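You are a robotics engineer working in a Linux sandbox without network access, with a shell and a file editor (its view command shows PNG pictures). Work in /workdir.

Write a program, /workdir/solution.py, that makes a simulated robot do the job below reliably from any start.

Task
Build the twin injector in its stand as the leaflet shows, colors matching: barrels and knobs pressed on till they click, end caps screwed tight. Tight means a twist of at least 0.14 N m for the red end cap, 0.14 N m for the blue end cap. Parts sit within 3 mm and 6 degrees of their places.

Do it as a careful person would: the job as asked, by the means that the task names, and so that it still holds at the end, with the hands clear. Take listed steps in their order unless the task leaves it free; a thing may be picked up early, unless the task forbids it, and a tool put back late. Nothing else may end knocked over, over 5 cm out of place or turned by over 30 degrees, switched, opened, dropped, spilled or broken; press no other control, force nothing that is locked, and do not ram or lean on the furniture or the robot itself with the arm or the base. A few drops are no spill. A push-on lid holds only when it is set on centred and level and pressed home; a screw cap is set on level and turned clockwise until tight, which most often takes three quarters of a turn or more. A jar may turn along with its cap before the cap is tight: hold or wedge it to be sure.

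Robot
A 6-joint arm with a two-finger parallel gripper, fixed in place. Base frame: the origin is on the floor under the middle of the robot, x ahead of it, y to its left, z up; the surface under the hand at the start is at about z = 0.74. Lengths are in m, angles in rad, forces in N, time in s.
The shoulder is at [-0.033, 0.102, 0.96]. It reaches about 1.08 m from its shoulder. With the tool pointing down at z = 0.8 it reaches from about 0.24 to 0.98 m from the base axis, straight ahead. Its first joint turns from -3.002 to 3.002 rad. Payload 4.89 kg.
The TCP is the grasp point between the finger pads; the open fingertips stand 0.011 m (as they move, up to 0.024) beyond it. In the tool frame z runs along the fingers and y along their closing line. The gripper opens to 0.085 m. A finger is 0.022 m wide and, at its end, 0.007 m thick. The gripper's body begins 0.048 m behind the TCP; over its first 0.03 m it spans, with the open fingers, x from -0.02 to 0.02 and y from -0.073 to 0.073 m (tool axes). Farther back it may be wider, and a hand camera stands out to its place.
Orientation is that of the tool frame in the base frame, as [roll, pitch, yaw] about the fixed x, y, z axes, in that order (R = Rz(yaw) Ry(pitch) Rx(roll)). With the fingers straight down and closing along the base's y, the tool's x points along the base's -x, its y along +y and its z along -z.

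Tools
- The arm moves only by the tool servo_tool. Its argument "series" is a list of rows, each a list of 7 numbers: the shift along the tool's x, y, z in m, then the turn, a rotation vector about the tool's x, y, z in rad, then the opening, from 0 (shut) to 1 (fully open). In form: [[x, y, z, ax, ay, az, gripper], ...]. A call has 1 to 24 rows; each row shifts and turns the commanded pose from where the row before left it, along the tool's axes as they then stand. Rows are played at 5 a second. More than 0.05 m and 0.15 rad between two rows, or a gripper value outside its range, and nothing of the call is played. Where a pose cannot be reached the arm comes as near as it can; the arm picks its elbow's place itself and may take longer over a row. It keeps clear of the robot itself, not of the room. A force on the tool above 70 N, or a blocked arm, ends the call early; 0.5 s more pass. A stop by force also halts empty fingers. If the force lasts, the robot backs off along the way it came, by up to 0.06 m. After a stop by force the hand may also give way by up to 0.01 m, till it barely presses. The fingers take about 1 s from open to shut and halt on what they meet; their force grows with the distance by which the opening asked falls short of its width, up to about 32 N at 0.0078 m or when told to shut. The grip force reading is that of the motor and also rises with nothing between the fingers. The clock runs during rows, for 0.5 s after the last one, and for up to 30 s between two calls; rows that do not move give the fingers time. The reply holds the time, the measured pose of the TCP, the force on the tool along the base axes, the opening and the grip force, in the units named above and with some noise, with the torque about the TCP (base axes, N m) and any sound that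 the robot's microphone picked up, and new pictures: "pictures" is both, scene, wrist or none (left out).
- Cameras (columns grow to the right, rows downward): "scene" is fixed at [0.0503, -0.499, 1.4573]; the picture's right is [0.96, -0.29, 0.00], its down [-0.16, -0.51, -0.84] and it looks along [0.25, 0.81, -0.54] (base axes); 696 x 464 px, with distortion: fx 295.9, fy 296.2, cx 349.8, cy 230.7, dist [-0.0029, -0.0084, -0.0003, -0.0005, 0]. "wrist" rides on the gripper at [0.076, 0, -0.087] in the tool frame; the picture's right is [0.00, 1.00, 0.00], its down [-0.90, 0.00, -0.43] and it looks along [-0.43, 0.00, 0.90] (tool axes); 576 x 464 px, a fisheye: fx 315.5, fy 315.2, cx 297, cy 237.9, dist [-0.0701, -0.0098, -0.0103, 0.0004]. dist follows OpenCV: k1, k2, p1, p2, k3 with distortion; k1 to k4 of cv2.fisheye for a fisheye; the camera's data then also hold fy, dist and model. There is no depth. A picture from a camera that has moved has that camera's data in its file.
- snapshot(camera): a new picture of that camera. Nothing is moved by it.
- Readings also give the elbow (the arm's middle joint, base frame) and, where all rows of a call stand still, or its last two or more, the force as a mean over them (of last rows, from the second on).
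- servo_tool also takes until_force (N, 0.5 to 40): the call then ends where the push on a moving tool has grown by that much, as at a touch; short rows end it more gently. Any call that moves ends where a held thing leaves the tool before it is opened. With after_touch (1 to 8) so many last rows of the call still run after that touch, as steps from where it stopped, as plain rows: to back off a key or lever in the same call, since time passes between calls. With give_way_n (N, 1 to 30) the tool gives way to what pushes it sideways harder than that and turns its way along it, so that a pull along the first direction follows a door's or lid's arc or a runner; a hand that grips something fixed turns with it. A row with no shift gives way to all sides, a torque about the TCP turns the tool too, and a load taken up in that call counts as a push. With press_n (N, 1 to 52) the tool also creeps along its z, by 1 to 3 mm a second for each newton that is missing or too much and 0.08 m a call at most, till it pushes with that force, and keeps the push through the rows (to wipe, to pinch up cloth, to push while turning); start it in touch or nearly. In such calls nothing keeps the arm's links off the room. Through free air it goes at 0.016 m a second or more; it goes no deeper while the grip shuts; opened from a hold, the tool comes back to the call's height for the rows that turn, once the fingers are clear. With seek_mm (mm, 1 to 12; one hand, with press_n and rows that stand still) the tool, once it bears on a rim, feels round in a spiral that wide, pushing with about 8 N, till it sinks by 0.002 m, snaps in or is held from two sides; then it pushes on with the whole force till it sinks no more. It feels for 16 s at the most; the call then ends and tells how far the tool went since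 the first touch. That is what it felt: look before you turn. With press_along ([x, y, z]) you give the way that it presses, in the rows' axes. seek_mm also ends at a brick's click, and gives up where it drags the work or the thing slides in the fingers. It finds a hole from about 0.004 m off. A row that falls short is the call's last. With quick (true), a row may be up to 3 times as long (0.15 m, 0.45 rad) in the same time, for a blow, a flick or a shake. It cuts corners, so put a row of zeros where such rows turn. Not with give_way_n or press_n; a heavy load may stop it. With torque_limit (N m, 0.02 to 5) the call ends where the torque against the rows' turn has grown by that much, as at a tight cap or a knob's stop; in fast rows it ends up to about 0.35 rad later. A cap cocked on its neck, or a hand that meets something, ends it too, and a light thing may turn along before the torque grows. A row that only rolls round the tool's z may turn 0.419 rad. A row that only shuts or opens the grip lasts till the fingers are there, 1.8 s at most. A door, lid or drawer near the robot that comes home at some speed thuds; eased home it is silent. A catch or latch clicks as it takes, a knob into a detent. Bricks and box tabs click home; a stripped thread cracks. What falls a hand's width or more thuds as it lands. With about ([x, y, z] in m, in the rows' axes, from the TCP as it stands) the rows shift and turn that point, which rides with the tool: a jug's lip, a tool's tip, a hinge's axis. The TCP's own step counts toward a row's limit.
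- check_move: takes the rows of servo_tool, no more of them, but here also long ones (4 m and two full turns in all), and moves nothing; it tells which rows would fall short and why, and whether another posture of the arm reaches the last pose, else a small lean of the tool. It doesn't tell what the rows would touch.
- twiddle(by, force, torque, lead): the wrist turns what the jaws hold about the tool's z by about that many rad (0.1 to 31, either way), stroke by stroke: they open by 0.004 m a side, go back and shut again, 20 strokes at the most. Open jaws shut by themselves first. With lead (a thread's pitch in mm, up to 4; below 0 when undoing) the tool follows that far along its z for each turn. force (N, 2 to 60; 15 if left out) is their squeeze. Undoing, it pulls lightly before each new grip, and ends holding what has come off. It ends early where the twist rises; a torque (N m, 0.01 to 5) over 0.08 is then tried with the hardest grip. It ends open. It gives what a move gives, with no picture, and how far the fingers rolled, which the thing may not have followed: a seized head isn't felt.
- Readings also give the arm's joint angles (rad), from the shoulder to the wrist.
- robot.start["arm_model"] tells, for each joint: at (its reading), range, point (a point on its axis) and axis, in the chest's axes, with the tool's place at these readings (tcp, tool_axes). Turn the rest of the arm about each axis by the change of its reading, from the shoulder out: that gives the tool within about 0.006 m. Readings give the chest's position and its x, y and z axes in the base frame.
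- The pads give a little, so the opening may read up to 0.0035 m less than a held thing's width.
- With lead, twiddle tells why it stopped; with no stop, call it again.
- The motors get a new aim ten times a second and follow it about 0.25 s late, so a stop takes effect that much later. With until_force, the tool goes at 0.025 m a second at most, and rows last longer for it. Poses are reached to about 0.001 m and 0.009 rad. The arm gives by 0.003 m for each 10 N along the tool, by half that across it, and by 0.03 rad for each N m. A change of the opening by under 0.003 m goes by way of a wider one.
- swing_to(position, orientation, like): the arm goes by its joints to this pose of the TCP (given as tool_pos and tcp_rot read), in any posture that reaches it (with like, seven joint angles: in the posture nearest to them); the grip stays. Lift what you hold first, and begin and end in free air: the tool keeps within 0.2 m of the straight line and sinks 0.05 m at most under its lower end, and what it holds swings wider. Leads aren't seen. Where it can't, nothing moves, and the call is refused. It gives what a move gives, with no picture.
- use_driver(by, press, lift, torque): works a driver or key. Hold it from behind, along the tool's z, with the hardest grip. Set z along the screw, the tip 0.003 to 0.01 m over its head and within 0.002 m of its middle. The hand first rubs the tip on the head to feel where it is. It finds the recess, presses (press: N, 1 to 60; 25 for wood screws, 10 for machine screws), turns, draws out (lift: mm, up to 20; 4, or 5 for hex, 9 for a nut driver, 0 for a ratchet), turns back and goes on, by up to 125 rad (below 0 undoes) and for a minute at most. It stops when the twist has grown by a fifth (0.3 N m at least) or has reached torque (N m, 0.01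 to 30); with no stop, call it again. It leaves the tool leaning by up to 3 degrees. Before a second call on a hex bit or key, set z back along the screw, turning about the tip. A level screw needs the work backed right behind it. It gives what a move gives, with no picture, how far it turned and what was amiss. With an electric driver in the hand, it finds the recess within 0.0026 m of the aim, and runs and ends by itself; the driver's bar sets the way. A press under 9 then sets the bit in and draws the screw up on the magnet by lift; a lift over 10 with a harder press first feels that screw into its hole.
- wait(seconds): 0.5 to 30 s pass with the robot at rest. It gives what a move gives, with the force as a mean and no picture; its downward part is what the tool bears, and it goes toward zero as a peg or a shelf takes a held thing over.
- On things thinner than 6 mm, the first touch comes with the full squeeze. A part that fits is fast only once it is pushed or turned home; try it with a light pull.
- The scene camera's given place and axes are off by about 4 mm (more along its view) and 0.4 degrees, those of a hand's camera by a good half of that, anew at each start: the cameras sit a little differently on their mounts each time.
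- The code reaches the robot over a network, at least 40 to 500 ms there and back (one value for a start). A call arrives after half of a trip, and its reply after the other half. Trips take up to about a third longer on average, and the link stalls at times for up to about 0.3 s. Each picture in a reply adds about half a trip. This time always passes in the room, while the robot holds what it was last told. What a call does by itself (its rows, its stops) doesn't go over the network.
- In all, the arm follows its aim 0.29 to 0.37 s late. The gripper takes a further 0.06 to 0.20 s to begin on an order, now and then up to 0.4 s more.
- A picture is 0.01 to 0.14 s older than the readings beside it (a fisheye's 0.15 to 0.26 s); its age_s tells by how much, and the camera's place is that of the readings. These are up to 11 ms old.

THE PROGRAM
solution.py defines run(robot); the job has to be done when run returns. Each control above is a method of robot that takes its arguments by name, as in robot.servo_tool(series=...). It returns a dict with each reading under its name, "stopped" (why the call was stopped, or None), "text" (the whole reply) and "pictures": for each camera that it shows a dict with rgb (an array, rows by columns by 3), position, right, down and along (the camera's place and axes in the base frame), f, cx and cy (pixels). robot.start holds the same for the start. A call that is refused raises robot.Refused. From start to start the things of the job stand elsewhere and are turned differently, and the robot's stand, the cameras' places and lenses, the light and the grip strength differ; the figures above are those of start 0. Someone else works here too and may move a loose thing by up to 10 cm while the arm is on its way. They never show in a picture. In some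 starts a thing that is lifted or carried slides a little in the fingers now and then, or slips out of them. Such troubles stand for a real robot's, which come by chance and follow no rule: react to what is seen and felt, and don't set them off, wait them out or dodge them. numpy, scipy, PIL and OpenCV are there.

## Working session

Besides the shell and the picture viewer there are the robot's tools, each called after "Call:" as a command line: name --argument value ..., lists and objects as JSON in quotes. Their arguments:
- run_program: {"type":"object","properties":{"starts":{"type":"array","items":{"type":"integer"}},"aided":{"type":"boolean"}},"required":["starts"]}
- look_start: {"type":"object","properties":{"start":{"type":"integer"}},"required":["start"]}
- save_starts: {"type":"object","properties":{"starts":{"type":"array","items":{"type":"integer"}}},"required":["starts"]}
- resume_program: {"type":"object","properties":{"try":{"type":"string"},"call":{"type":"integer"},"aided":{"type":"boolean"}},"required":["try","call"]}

Start 0 reads:
time_s: 0.0
tool_pos: [0.3438, 0.4426, 1.0367]
tcp_rot: [-3.142, 0.0, -3.14]
force: [0.4, -0.2, -0.3]
moment: [0.02, 0.01, 0.01]
width: 0.0852
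grip_force: 0.0
joint angles: [0.742, 0.072, 0.0, 1.77, 1.843, 1.571, 0.742]
elbow: [0.0773, 0.0273, 1.3844]
chest position: [0.0001, -0.0001, 0.9601]
chest axes: [[1.0, 0.0002, 0.0], [-0.0002, 1.0, 0.0], [0.0, 0.0, 1.0]]
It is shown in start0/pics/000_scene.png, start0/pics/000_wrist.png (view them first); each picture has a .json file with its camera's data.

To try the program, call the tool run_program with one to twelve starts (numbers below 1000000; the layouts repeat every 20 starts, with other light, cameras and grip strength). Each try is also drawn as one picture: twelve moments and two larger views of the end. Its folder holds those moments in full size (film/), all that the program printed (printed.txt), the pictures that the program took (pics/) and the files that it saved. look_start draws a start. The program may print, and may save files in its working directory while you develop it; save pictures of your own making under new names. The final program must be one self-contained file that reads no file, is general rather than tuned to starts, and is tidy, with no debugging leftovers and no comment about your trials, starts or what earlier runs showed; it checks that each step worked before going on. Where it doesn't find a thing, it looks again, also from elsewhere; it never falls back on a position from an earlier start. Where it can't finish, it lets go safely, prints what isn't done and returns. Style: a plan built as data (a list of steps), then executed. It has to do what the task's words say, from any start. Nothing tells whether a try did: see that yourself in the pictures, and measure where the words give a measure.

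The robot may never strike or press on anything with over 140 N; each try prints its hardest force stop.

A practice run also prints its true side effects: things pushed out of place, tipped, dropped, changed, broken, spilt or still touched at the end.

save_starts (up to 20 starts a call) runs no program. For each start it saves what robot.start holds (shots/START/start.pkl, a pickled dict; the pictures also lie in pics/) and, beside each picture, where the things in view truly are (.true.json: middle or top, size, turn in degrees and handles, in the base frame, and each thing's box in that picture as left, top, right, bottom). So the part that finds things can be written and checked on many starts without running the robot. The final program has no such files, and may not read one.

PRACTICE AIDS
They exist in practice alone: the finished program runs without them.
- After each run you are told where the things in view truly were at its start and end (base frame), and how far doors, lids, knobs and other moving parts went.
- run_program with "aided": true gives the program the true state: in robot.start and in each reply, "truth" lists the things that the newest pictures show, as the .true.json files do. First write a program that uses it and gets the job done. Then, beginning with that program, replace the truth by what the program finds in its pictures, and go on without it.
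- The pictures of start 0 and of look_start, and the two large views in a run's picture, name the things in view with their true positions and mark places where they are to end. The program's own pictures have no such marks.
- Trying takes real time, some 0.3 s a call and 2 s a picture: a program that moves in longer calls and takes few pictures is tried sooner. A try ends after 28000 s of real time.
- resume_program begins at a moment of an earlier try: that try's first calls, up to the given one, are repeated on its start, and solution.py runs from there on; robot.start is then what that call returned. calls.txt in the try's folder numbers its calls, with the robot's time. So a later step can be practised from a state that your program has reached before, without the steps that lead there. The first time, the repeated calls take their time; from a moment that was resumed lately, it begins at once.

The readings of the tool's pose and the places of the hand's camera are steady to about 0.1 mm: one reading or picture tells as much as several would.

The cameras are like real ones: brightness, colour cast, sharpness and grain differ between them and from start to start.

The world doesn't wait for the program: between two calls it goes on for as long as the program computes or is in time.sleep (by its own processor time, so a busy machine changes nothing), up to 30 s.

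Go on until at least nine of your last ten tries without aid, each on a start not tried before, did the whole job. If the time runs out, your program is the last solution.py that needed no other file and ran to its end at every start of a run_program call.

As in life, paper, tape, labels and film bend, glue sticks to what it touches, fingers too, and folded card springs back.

```bash
cd /workdir; ls -laR . | head -50; for f in start0/pics/*.json; do echo $f; cat $f; echo; done; nproc; free -g; python3 -V
```

```text
.:
total 16
drwxr-xr-x  4 agent agent 4096 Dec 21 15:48 .
drwxr-xr-x 22 root  root  4096 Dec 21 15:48 ..
drwxr-xr-x  2 agent agent 4096 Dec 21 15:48 pics
drwxr-xr-x  3 agent agent 4096 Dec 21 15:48 start0

./pics:
total 8
drwxr-xr-x 2 agent agent 4096 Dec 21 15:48 .
drwxr-xr-x 4 agent agent 4096 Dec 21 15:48 ..

./start0:
total 12
drwxr-xr-x 3 agent agent 4096 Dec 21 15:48 .
drwxr-xr-x 4 agent agent 4096 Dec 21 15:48 ..
drwxr-xr-x 2 agent agent 4096 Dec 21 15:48 pics

./start0/pics:
total 792
drwxr-xr-x 2 agent agent   4096 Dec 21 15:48 .
drwxr-xr-x 3 agent agent   4096 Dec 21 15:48 ..
-rw-r--r-- 1 agent agent    279 Jan  1  1970 000_scene.json
-rw-r--r-- 1 agent agent 438683 Jan  1  1970 000_scene.png
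-rw-r--r-- 1 agent agent    271 Jan  1  1970 000_wrist.json
-rw-r--r-- 1 agent agent 349958 Jan  1  1970 000_wrist.png
start0/pics/000_scene.json
{"position": [0.0503, -0.499, 1.4573], "right": [0.9557, -0.2943, 0.0], "down": [-0.1579, -0.5128, -0.8439], "along": [0.2484, 0.8065, -0.5365], "f": 295.9, "cx": 349.8, "cy": 230.7, "fy": 296.2, "dist": [-0.0029, -0.0084, -0.0003, -0.0005, 0], "model": "radial", "age_s": 0.096}
start0/pics/000_wrist.json
{"position": [0.2678, 0.4421, 1.123], "right": [-0.0012, 1.0, 0.0002], "down": [0.9032, 0.0009, 0.4293], "along": [0.4293, 0.0007, -0.9032], "f": 315.5, "cx": 297.0, "cy": 237.9, "fy": 315.2, "dist": [-0.0701, -0.0098, -0.0103, 0.0004], "model": "fisheye", "age_s": 0.21}
2
               total        used        free      shared  buff/cache   available
Mem:               3           0           3           0           0           3
Swap:              0           0           0
Python 3.13.15
```

View /workdir/start0/pics/000_scene.png

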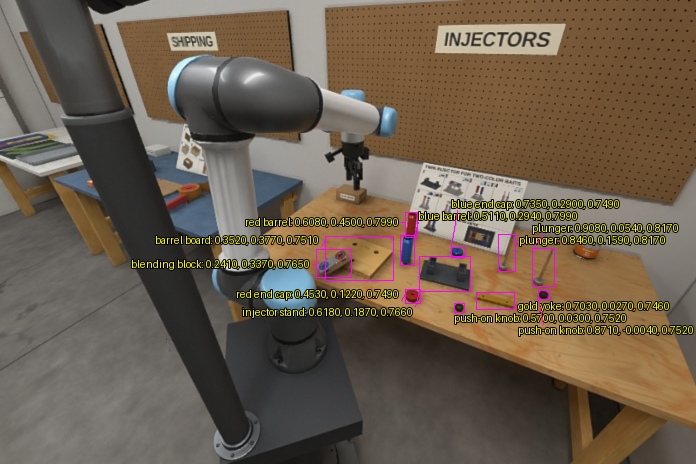

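View /workdir/start0/pics/000_wrist.png

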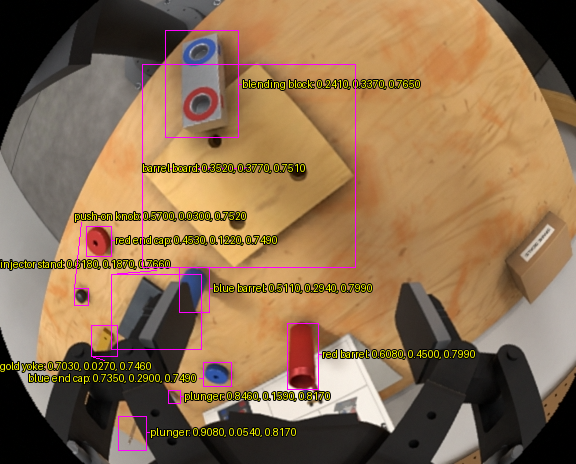

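Call:
save_starts --starts '[0,1,2,3,4,5,6,7,8,9,10,11,12,13,14,15,16,17,18,19]'

```text
shots/0: start.pkl, pics/000_scene.true.json, pics/000_wrist.true.json
shots/1: start.pkl, pics/000_scene.true.json, pics/000_wrist.true.json
shots/2: start.pkl, pics/000_scene.true.json, pics/000_wrist.true.json
shots/3: start.pkl, pics/000_scene.true.json, pics/000_wrist.true.json
shots/4: start.pkl, pics/000_scene.true.json, pics/000_wrist.true.json
shots/5: start.pkl, pics/000_scene.true.json, pics/000_wrist.true.json
shots/6: start.pkl, pics/000_scene.true.json, pics/000_wrist.true.json
shots/7: start.pkl, pics/000_scene.true.json, pics/000_wrist.true.json
shots/8: start.pkl, pics/000_scene.true.json, pics/000_wrist.true.json
shots/9: start.pkl, pics/000_scene.true.json, pics/000_wrist.true.json
shots/10: start.pkl, pics/000_scene.true.json, pics/000_wrist.true.json
shots/11: start.pkl, pics/000_scene.true.json, pics/000_wrist.true.json
shots/12: start.pkl, pics/000_scene.true.json, pics/000_wrist.true.json
shots/13: start.pkl, pics/000_scene.true.json, pics/000_wrist.true.json
shots/14: start.pkl, pics/000_scene.true.json, pics/000_wrist.true.json
shots/15: start.pkl, pics/000_scene.true.json, pics/000_wrist.true.json
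shots/16: start.pkl, pics/000_scene.true.json, pics/000_wrist.true.json
shots/17: start.pkl, pics/000_scene.true.json, pics/000_wrist.true.json
shots/18: start.pkl, pics/000_scene.true.json, pics/000_wrist.true.json
shots/19: start.pkl, pics/000_scene.true.json, pics/000_wrist.true.json
```

```bash
cd /workdir; ls -R shots | head -30; cat shots/0/pics/*.true.json
```

```text
shots:
0
1
10
11
12
13
14
15
16
17
18
19
2
3
4
5
6
7
8
9

shots/0:
pics
start.pkl

shots/0/pics:
000_scene.json
000_scene.png
000_scene.true.json
{"time_s": 0.0, "things": [{"name": "injector stand", "centre": [0.618, 0.187, 0.766], "size": [0.17, 0.11, 0.052], "yaw": 142.0, "tilt": 0, "foot_top_z": [0.74, 0.792], "box": [419, 256, 470, 291]}, {"name": "blending block", "centre": [0.241, 0.337, 0.765], "size": [0.118, 0.044, 0.048], "yaw": -171.0, "tilt": 21, "foot_top_z": [0.721, 0.808], "box": [316, 249, 351, 277]}, {"name": "plunger", "centre": [0.846, 0.159, 0.817], "size": [0.03, 0.029, 0.155], "yaw": 102.0, "tilt": 0, "foot_top_z": [0.74, 0.895], "box": [498, 234, 515, 271]}, {"name": "plunger", "centre": [0.908, 0.054, 0.817], "size": [0.03, 0.029, 0.155], "yaw": 169.0, "tilt": 0, "foot_top_z": [0.74, 0.895], "box": [532, 248, 554, 286]}, {"name": "gold yoke", "centre": [0.703, 0.027, 0.746], "size": [0.112, 0.024, 0.012], "yaw": 141.0, "tilt": 0, "foot_top_z": [0.74, 0.752], "box": [476, 292, 514, 309]}, {"name": "red barrel", "centre": [0.608, 0.45, 0.799], "size": [0.038, 0.038, 0.119], "yaw": -167.0, "tilt": 0, "foot_top_z": [0.74, 0.859], "box": [405, 212, 417, 237]}, {"name": "red end cap", "centre": [0.453, 0.122, 0.749], "size": [0.047, 0.046, 0.018], "yaw": 127.0, "tilt": 0, "foot_top_z": [0.74, 0.758], "box": [405, 289, 420, 303]}, {"name": "push-on knob", "centre": [0.57, 0.03, 0.752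], "size": [0.028, 0.028, 0.023], "yaw": 2.0, "tilt": 0, "foot_top_z": [0.74, 0.763], "box": [454, 303, 464, 312]}, {"name": "blue barrel", "centre": [0.511, 0.294, 0.799], "size": [0.038, 0.038, 0.119], "yaw": 113.0, "tilt": 0, "foot_top_z": [0.74, 0.859], "box": [400, 235, 414, 265]}, {"name": "blue end cap", "centre": [0.735, 0.29, 0.749], "size": [0.047, 0.046, 0.018], "yaw": -102.0, "tilt": 0, "foot_top_z": [0.74, 0.758], "box": [451, 247, 464, 257]}, {"name": "push-on knob", "centre": [0.871, -0.004, 0.752], "size": [0.028, 0.028, 0.023], "yaw": -118.0, "tilt": 0, "foot_top_z": [0.74, 0.763], "box": [538, 290, 549, 299]}, {"name": "barrel board", "centre": [0.352, 0.377, 0.751], "size": [0.2, 0.18, 0.022], "yaw": -50.0, "tilt": 0, "foot_top_z": [0.74, 0.762], "box": [325, 236, 393, 280]}]}{"time_s": 0.0, "things": [{"name": "injector stand", "centre": [0.618, 0.187, 0.766], "size": [0.17, 0.11, 0.052], "yaw": 142.0, "tilt": 0, "foot_top_z": [0.74, 0.792], "box": [111, 274, 201, 349]}, {"name": "blending block", "centre": [0.241, 0.337, 0.765], "size": [0.118, 0.044, 0.048], "yaw": -171.0, "tilt": 21, "foot_top_z": [0.721, 0.808], "box": [165, 30, 238, 137]}, {"name": "plunger", "centre": [0.846, 0.159, 0.817], "size": [0.03, 0.029, 0.155], "yaw": 102.0, "tilt": 0, "foot_top_z": [0.74, 0.895], "box": [168, 390, 180, 403]}, {"name": "plunger", "centre": [0.908, 0.054, 0.817], "size": [0.03, 0.029, 0.155], "yaw": 169.0, "tilt": 0, "foot_top_z": [0.74, 0.895], "box": [118, 416, 146, 450]}, {"name": "gold yoke", "centre": [0.703, 0.027, 0.746], "size": [0.112, 0.024, 0.012], "yaw": 141.0, "tilt": 0, "foot_top_z": [0.74, 0.752], "box": [91, 325, 117, 356]}, {"name": "red barrel", "centre": [0.608, 0.45, 0.799], "size": [0.038, 0.038, 0.119], "yaw": -167.0, "tilt": 0, "foot_top_z":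 [0.74, 0.859], "box": [287, 323, 318, 389]}, {"name": "red end cap", "centre": [0.453, 0.122, 0.749], "size": [0.047, 0.046, 0.018], "yaw": 127.0, "tilt": 0, "foot_top_z": [0.74, 0.758], "box": [86, 226, 111, 256]}, {"name": "push-on knob", "centre": [0.57, 0.03, 0.752], "size": [0.028, 0.028, 0.023], "yaw": 2.0, "tilt": 0, "foot_top_z": [0.74, 0.763], "box": [74, 288, 88, 305]}, {"name": "blue barrel", "centre": [0.511, 0.294, 0.799], "size": [0.038, 0.038, 0.119], "yaw": 113.0, "tilt": 0, "foot_top_z": [0.74, 0.859], "box": [179, 267, 209, 312]}, {"name": "blue end cap", "centre": [0.735, 0.29, 0.749], "size": [0.047, 0.046, 0.018], "yaw": -102.0, "tilt": 0, "foot_top_z": [0.74, 0.758], "box": [203, 362, 231, 386]}, {"name": "push-on knob", "centre": [0.871, -0.004, 0.752], "size": [0.028, 0.028, 0.023], "yaw": -118.0, "tilt": 0, "foot_top_z": [0.74, 0.763]}, {"name": "barrel board", "centre": [0.352, 0.377, 0.751], "size": [0.2, 0.18, 0.022], "yaw": -50.0, "tilt": 0, "foot_top_z": [0.74, 0.762], "box": [142, 64, 355, 267]}]}
```

```bash
cd /workdir; cat > dump.py <<'E'
import json,pickle
for s in range(20):
    d=pickle.load(open(f'shots/{s}/start.pkl','rb'))
    th={}
    print('==',s,d['tool_pos'],d['tcp_rot'],d['pictures']['scene']['position'])
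    for t in json.load(open(f'shots/{s}/pics/000_scene.true.json'))['things']:
        print('   ',t['name'].ljust(15),t['centre'],t['size'],t['yaw'],t['tilt'], '' if 'box' in t else 'nobox')
E
python3 dump.py | head -150; python3 -c "
import pickle
d=pickle.load(open('shots/0/start.pkl','rb'))
for k,v in d.items():
    if k=='pictures':
        for c,p in v.items(): print(c,{a:(b if a!='rgb' else b.shape) for a,b in p.items()})
    else: print(k,v)
"
```

```text
== 0 [0.3438, 0.4426, 1.0367] [-3.142, 0.0, -3.14] [ 0.0503 -0.499   1.4573]
    injector stand  [0.618, 0.187, 0.766] [0.17, 0.11, 0.052] 142.0 0 
    blending block  [0.241, 0.337, 0.765] [0.118, 0.044, 0.048] -171.0 21 
    plunger         [0.846, 0.159, 0.817] [0.03, 0.029, 0.155] 102.0 0 
    plunger         [0.908, 0.054, 0.817] [0.03, 0.029, 0.155] 169.0 0 
    gold yoke       [0.703, 0.027, 0.746] [0.112, 0.024, 0.012] 141.0 0 
    red barrel      [0.608, 0.45, 0.799] [0.038, 0.038, 0.119] -167.0 0 
    red end cap     [0.453, 0.122, 0.749] [0.047, 0.046, 0.018] 127.0 0 
    push-on knob    [0.57, 0.03, 0.752] [0.028, 0.028, 0.023] 2.0 0 
    blue barrel     [0.511, 0.294, 0.799] [0.038, 0.038, 0.119] 113.0 0 
    blue end cap    [0.735, 0.29, 0.749] [0.047, 0.046, 0.018] -102.0 0 
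    push-on knob    [0.871, -0.004, 0.752] [0.028, 0.028, 0.023] -118.0 0 
    barrel board    [0.352, 0.377, 0.751] [0.2, 0.18, 0.022] -50.0 0 
== 1 [0.5139, 0.368, 1.0393] [3.141, 0.0, -3.141] [ 0.2206 -0.4989  1.2978]
    injector stand  [0.627, 0.111, 0.766] [0.17, 0.11, 0.052] -180.0 0 
    blending block  [0.295, 0.288, 0.765] [0.118, 0.044, 0.048] -138.0 22 
    plunger         [0.751, -0.159, 0.817] [0.03, 0.029, 0.155] -161.0 0 
    plunger         [0.618, 0.377, 0.817] [0.03, 0.029, 0.155] -146.0 0 
    gold yoke       [0.898, 0.03, 0.746] [0.112, 0.024, 0.012] -9.0 0 
    red barrel      [0.729, 0.281, 0.799] [0.038, 0.038, 0.119] 27.0 0 
    red end cap     [0.615, -0.089, 0.749] [0.047, 0.046, 0.018] 170.0 0 
    push-on knob    [0.762, -0.027, 0.752] [0.028, 0.028, 0.023] 37.0 0 
    blue barrel     [0.554, 0.443, 0.799] [0.038, 0.038, 0.119] -101.0 0 
    blue end cap    [0.781, -0.224, 0.749] [0.047, 0.046, 0.018] 45.0 0 
    push-on knob    [0.868, -0.142, 0.752] [0.028, 0.028, 0.023] -174.0 0 
    barrel board    [0.385, 0.362, 0.751] [0.2, 0.18, 0.022] -47.0 0 
    leaflet         [0.818, 0.44, 0.873] [0.42, 0.193, 0.265] -44.0 0 
== 2 [0.5444, 0.1333, 1.0226] [3.141, 0.0, 3.142] [ 0.0512 -0.5001  1.4575]
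    injector stand  [0.755, 0.086, 0.766] [0.17, 0.11, 0.052] -49.0 0 
    blending block  [0.695, 0.257, 0.764] [0.118, 0.044, 0.048] -46.0 0 
    plunger         [0.912, 0.168, 0.817] [0.03, 0.029, 0.155] 108.0 0 
    plunger         [0.954, 0.008, 0.817] [0.03, 0.029, 0.155] 162.0 0 
    gold yoke       [0.625, 0.067, 0.746] [0.112, 0.024, 0.012] 133.0 0 
    red barrel      [0.853, 0.209, 0.799] [0.038, 0.038, 0.119] -107.0 0 
    red end cap     [0.922, -0.083, 0.749] [0.047, 0.046, 0.018] -141.0 0 
    push-on knob    [0.814, -0.087, 0.752] [0.028, 0.028, 0.023] 98.0 0 
    blue barrel     [0.455, 0.162, 0.799] [0.038, 0.038, 0.119] -81.0 0 
    blue end cap    [1.044, -0.185, 0.749] [0.047, 0.046, 0.018] -31.0 0 
    push-on knob    [0.977, 0.193, 0.752] [0.028, 0.028, 0.023] 53.0 0 
    barrel board    [0.502, 0.318, 0.751] [0.2, 0.18, 0.022] -45.0 0 
== 3 [0.5841, -0.1996, 1.0715] [-3.141, 0.0, -3.141] [ 0.2203 -0.499   1.2973]
    injector stand  [0.599, 0.222, 0.766] [0.17, 0.11, 0.052] -130.0 0 
    blending block  [0.431, 0.584, 0.765] [0.118, 0.044, 0.048] 78.0 21 
    plunger         [0.638, 0.062, 0.817] [0.03, 0.029, 0.155] -62.0 0 
    plunger         [0.721, -0.152, 0.817] [0.03, 0.029, 0.155] -18.0 0 
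    gold yoke       [0.777, -0.042, 0.746] [0.112, 0.024, 0.012] 82.0 0 
    red barrel      [0.732, 0.084, 0.799] [0.038, 0.038, 0.119] -108.0 0 
    red end cap     [0.525, 0.046, 0.749] [0.047, 0.046, 0.018] 145.0 0 
    push-on knob    [0.887, -0.161, 0.752] [0.028, 0.028, 0.023] -12.0 0 
    blue barrel     [0.486, 0.292, 0.799] [0.038, 0.038, 0.119] 46.0 0 
    blue end cap    [0.874, 0.087, 0.749] [0.047, 0.046, 0.018] -20.0 0 
    push-on knob    [0.849, 0.024, 0.752] [0.028, 0.028, 0.023] -144.0 0 
== 4 [0.5121, -0.183, 1.0378] [-3.142, 0.0, 3.141] [0.4005 0.4996 1.2969]
    injector stand  [0.658, 0.195, 0.766] [0.17, 0.11, 0.052] -52.0 0 
    blending block  [0.592, 0.367, 0.762] [0.118, 0.044, 0.048] 122.0 90 
    plunger         [0.653, 0.345, 0.817] [0.03, 0.029, 0.155] 35.0 0 
    plunger         [0.741, 0.287, 0.817] [0.03, 0.029, 0.155] 175.0 0 
    gold yoke       [0.872, 0.209, 0.746] [0.112, 0.024, 0.012] -72.0 0 
    red barrel      [0.752, 0.074, 0.799] [0.038, 0.038, 0.119] -168.0 0 
    red end cap     [0.52, 0.144, 0.749] [0.047, 0.046, 0.018] -32.0 0 
    push-on knob    [1.047, -0.05, 0.752] [0.028, 0.028, 0.023] 26.0 0 
    blue barrel     [0.515, 0.578, 0.799] [0.038, 0.038, 0.119] 113.0 0 
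    blue end cap    [0.673, -0.01, 0.749] [0.047, 0.046, 0.018] -64.0 0 
    push-on knob    [0.882, 0.075, 0.752] [0.028, 0.028, 0.023] 26.0 0 
== 5 [0.4303, -0.3632, 0.9936] [3.141, 0.0, -3.14] [0.2199 0.649  1.2973]
    injector stand  [0.551, 0.054, 0.766] [0.17, 0.11, 0.052] 145.0 0 
    blending block  [0.489, 0.391, 0.764] [0.118, 0.044, 0.048] -27.0 0 
    plunger         [0.761, 0.107, 0.817] [0.03, 0.029, 0.155] -52.0 0 
    plunger         [0.694, -0.218, 0.817] [0.03, 0.029, 0.155] 42.0 0 
    gold yoke       [0.827, -0.098, 0.746] [0.112, 0.024, 0.012] -105.0 0 
    red barrel      [0.631, 0.139, 0.799] [0.038, 0.038, 0.119] 156.0 0 
    red end cap     [0.728, 0.018, 0.749] [0.047, 0.046, 0.018] -101.0 0 nobox
    push-on knob    [1.002, 0.054, 0.752] [0.028, 0.028, 0.023] -96.0 0 
    blue barrel     [0.693, 0.174, 0.799] [0.038, 0.038, 0.119] 51.0 0 
    blue end cap    [0.603, -0.125, 0.749] [0.047, 0.046, 0.018] -137.0 0 
    push-on knob    [0.681, 0.09, 0.752] [0.028, 0.028, 0.023] -38.0 0 nobox
== 6 [0.5494, 0.0698, 1.0882] [-3.141, 0.0, -3.142] [0.0511 0.4999 1.2975]
    injector stand  [0.868, 0.026, 0.766] [0.17, 0.11, 0.052] -125.0 0 
    blending block  [0.755, 0.136, 0.764] [0.118, 0.044, 0.048] -131.0 0 
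    plunger         [0.662, -0.079, 0.817] [0.03, 0.029, 0.155] -62.0 0 
    plunger         [0.699, -0.14, 0.817] [0.03, 0.029, 0.155] -22.0 0 
    gold yoke       [0.586, -0.192, 0.746] [0.112, 0.024, 0.012] 117.0 0 
    red barrel      [0.796, 0.232, 0.799] [0.038, 0.038, 0.119] -50.0 0 
    red end cap     [0.63, -0.007, 0.749] [0.047, 0.046, 0.018] 101.0 0 
    push-on knob    [0.73, -0.019, 0.752] [0.028, 0.028, 0.023] 148.0 0 
    blue barrel     [0.839, 0.303, 0.799] [0.038, 0.038, 0.119] 63.0 0 
    blue end cap    [0.778, -0.214, 0.749] [0.047, 0.046, 0.018] 1.0 0 
    push-on knob    [0.898, -0.12, 0.752] [0.028, 0.028, 0.023] -81.0 0 
== 7 [0.4432, -0.0381, 1.0426] [-3.14, 0.002, -3.14] [0.2203 0.6495 1.4569]
    injector stand  [0.604, 0.393, 0.766] [0.17, 0.11, 0.052] -141.0 0 
    blending block  [0.361, 0.46, 0.766] [0.118, 0.044, 0.048] -45.0 0 
    plunger         [0.673, 0.144, 0.817] [0.03, 0.029, 0.155] -8.0 0 
    plunger         [0.824, -0.091, 0.817] [0.03, 0.029, 0.155] -161.0 0 
    gold yoke       [0.898, -0.013, 0.746] [0.112, 0.024, 0.012] 42.0 0 
    red barrel      [0.302, 0.677, 0.759] [0.038, 0.038, 0.119] -132.0 90 
    red end cap     [0.804, 0.308, 0.749] [0.047, 0.046, 0.018] 21.0 0 
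    push-on knob    [0.623, 0.228, 0.752] [0.028, 0.028, 0.023] 91.0 0 
    blue barrel     [0.271, 0.412, 0.799] [0.038, 0.038, 0.119] -146.0 0 
    blue end cap    [0.767, 0.113, 0.749] [0.047, 0.046, 0.018] 24.0 0 
    push-on knob    [0.836, 0.24, 0.752] [0.028, 0.028, 0.023] 99.0 0 
== 8 [0.3959, 0.3195, 0.9873] [3.141, 0.0, -3.142] [ 0.2207 -0.4991  1.2974]
    injector stand  [0.593, 0.106, 0.766] [0.17, 0.11, 0.052] -131.0 0 
    blending block  [0.506, 0.457, 0.764] [0.118, 0.044, 0.048] -125.0 1 
    plunger         [0.848, -0.266, 0.817] [0.03, 0.029, 0.155] 77.0 0 
    plunger         [0.818, -0.032, 0.817] [0.03, 0.029, 0.155] -178.0 0 
    gold yoke       [0.822, 0.107, 0.746] [0.112, 0.024, 0.012] 106.0 0 
    red barrel      [0.652, 0.362, 0.799] [0.038, 0.038, 0.119] 73.0 0 
    red end cap     [0.958, 0.0, 0.749] [0.047, 0.046, 0.018] -73.0 0 
    push-on knob    [0.759, -0.192, 0.752] [0.028, 0.028, 0.023] 5.0 0 
    blue barrel     [0.416, 0.109, 0.799] [0.038, 0.038, 0.119] -129.0 0 
    blue end cap    [0.787, -0.105, 0.749] [0.047, 0.046, 0.018] -9.0 0 
    push-on knob    [0.664, -0.059, 0.752] [0.028, 0.028, 0.023] -54.0 0 
    barrel board    [0.467, 0.283, 0.751] [0.2, 0.18, 0.022] -45.0 0 
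== 9 [0.5588, 0.2066, 1.0693] [3.142, 0.0, 3.141] [ 0.2204 -0.4991  1.2974]
    injector stand  [0.743, 0.075, 0.766] [0.17, 0.11, 0.052] 110.0 0 
    blending block  [0.672, 0.324, 0.764] [0.118, 0.044, 0.048] -45.0 0 
    plunger         [0.605, -0.074, 0.817] [0.03, 0.029, 0.155] 162.0 0 
    plunger         [0.772, -0.21, 0.817] [0.03, 0.029, 0.155] -61.0 0 
    gold yoke       [0.728, -0.109, 0.746] [0.112, 0.024, 0.012] -32.0 0 
    red barrel      [0.574, 0.133, 0.799] [0.038, 0.038, 0.119] 29.0 0 
    red end cap     [0.902, -0.002, 0.749] [0.047, 0.046, 0.018] -66.0 0 
    push-on knob    [0.942, -0.16, 0.752] [0.028, 0.028, 0.023] 117.0 0 
    blue barrel     [0.472, 0.09, 0.799] [0.038, 0.038, 0.119] 175.0 0 
    blue end cap    [0.842, -0.312, 0.749] [0.047, 0.046, 0.018] -77.0 0 
    push-on knob    [0.881, -0.086, 0.752] [0.028, 0.028, 0.023] 152.0 0 
    barrel board    [0.467, 0.283, 0.751] [0.2, 0.18, 0.022] -45.0 0 
== 10 [0.3671, 0.2966, 0.996] [-3.142, 0.0, -3.141] [0.4001 0.6495 1.4569]
    injector stand  [0.621, 0.195, 0.766] [0.17, 0.11, 0.052] -142.0 0 
    blending block  [0.696, 0.347, 0.764] [0.118, 0.044, 0.048] -75.0 0 
    plunger         [0.763, 0.278, 0.817] [0.03, 0.029, 0.155] -147.0 0 
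    plunger         [0.724, 0.044, 0.817] [0.03, 0.029, 0.155] -166.0 0 
    gold yoke       [0.954, -0.172, 0.746] [0.112, 0.024, 0.012] 152.0 0 
    red barrel      [0.496, 0.131, 0.799] [0.038, 0.038, 0.119] -178.0 0 
    red end cap     [0.858, -0.039, 0.749] [0.047, 0.046, 0.018] -11.0 0 
    push-on knob    [0.819, -0.089, 0.752] [0.028, 0.028, 0.023] 45.0 0 
    blue barrel     [0.352, 0.292, 0.799] [0.038, 0.038, 0.119] -136.0 0 
    blue end cap    [0.988, -0.087, 0.749] [0.047, 0.046, 0.018] -163.0 0 
    push-on knob    [0.716, -0.033, 0.752] [0.028, 0.028, 0.023] -87.0 0 
    barrel board    [0.467, 0.354, 0.751] [0.2, 0.18, 0.022] -45.0 0 
== 11 [0.463, -0.0735, 1.0557] [-3.14, 0.0, -3.138] [0.0504 0.649  1.2975]
    injector stand  [0.649, 0.225, 0.766] [0.17, 0.11, 0.052] -55.0 0 
    blending block  [0.44, 0.102, 0.764] [0.118, 0.044, 0.048] 156.0 0 
    plunger         [0.613, -0.147, 0.817] [0.03, 0.029, 0.155] -67.0 0 
    plunger         [0.842, -0.199, 0.817] [0.03, 0.029, 0.155] -123.0 0 
    gold yoke       [0.716, -0.028, 0.746] [0.112, 0.024, 0.012] -167.0 0 
    red barrel      [0.514, 0.359, 0.799] [0.038, 0.038, 0.119] 30.0 0 
    red end cap     [0.607, -0.018, 0.749] [0.047, 0.046, 0.018] -130.0 0 
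    push-on knob    [0.63, 0.06, 0.752] [0.028, 0.028, 0.023] -67.0 0 
    blue barrel     [0.483, 0.196, 0.799] [0.038, 0.038, 0.119] 130.0 0 
    blue end cap    [0.848, -0.031, 0.749] [0.047, 0.046, 0.018] 44.0 0 
stopped None
text time_s: 0.0
tool_pos: [0.3438, 0.4426, 1.0367]
tcp_rot: [-3.142, 0.0, -3.14]
force: [0.4, -0.2, -0.3]
moment: [0.02, 0.01, 0.01]
width: 0.0852
grip_force: 0.0
joint angles: [0.742, 0.072, 0.0, 1.77, 1.843, 1.571, 0.742]
elbow: [0.0773, 0.0273, 1.3844]
chest position: [0.0001, -0.0001, 0.9601]
chest axes: [[1.0, 0.0002, 0.0], [-0.0002, 1.0, 0.0], [0.0, 0.0, 1.0]]
time_s 0.0
tool_pos [0.3438, 0.4426, 1.0367]
tcp_rot [-3.142, 0.0, -3.14]
force [0.4, -0.2, -0.3]
moment [0.02, 0.01, 0.01]
width 0.0852
grip_force 0.0
joint angles [0.742, 0.072, 0.0, 1.77, 1.843, 1.571, 0.742]
elbow [0.0773, 0.0273, 1.3844]
chest position [0.0001, -0.0001, 0.9601]
chest axes [[1.0, 0.0002, 0.0], [-0.0002, 1.0, 0.0], [0.0, 0.0, 1.0]]
scene {'position': array([ 0.0503, -0.499 ,  1.4573]), 'right': array([ 0.9557, -0.2943,  0.    ]), 'down': array([-0.1579, -0.5128, -0.8439]), 'along': array([ 0.2484,  0.8065, -0.5365]), 'f': 295.9, 'cx': 349.8, 'cy': 230.7, 'fy': 296.2, 'dist': array([-0.0029, -0.0084, -0.0003, -0.0005,  0.    ]), 'model': 'radial', 'age_s': 0.096, 'rgb': (464, 696, 3)}
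wrist {'position': array([0.2678, 0.4421, 1.123 ]), 'right': array([-1.2e-03,  1.0e+00,  2.0e-04]), 'down': array([9.032e-01, 9.000e-04, 4.293e-01]), 'along': array([ 4.293e-01,  7.000e-04, -9.032e-01]), 'f': 315.5, 'cx': 297.0, 'cy': 237.9, 'fy': 315.2, 'dist': array([-0.0701, -0.0098, -0.0103,  0.0004]), 'model': 'fisheye', 'age_s': 0.21, 'rgb': (464, 576, 3)}
arm_model {'at': [0.74264, 0.07226, 0.0, 1.77011, 1.84254, 1.5708, 0.74142], 'range': [[-2.96706, 2.96706], [-1.65806, 1.95477], [0.0, 0.0], [0.03491, 2.86234], [-1.15192, 4.76475], [-2.96706, 2.96706], [-3.05433, 3.05433]], 'point': [[0.06, 0.0, 0.0], [-0.0333, 0.1017, 0.0], [-0.0333, 0.1017, 0.0], [0.0779, 0.0259, 0.4239], [0.3561, 0.2813, 0.3187], [0.2702, 0.3748, 0.3187], [0.3439, 0.4425, 0.2187]], 'axis': [[0.0, 0.0, 1.0], [-0.6762, 0.7367, 0.0], [0.0, 0.0, 0.0], [-0.6762, 0.7367, 0.0], [0.6762, -0.7367, 0.0], [-0.7367, -0.6762, -0.0001], [0.0001, 0.0, -1.0]], 'slides': [False, False, False, False, False, False, False], 'tcp': [0.3439, 0.4425, 0.0767], 'tool_axes': [[-1.0, -0.0012, -0.0001], [-0.0012, 1.0, 0.0], [0.0001, 0.0, -1.0]]}Exception ignored on flushing sys.stdout:
BrokenPipeError: [Errno 32] Broken pipe
```

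```bash
cd /workdir; mkdir -p v; python3 -c "
from PIL import Image
im=Image.open('shots/0/pics/000_scene.png').crop((300,150,620,330)).resize((1600,900),Image.LANCZOS); im.save('v/a.png')
W=Image.new('RGB',(696*3,464*3))
for i in range(9):
    W.paste(Image.open(f'shots/{i+1}/pics/000_scene.png'),(696*(i%3),464*(i//3)))
W.save('v/b.png')
"
```

```text
(no output)
```

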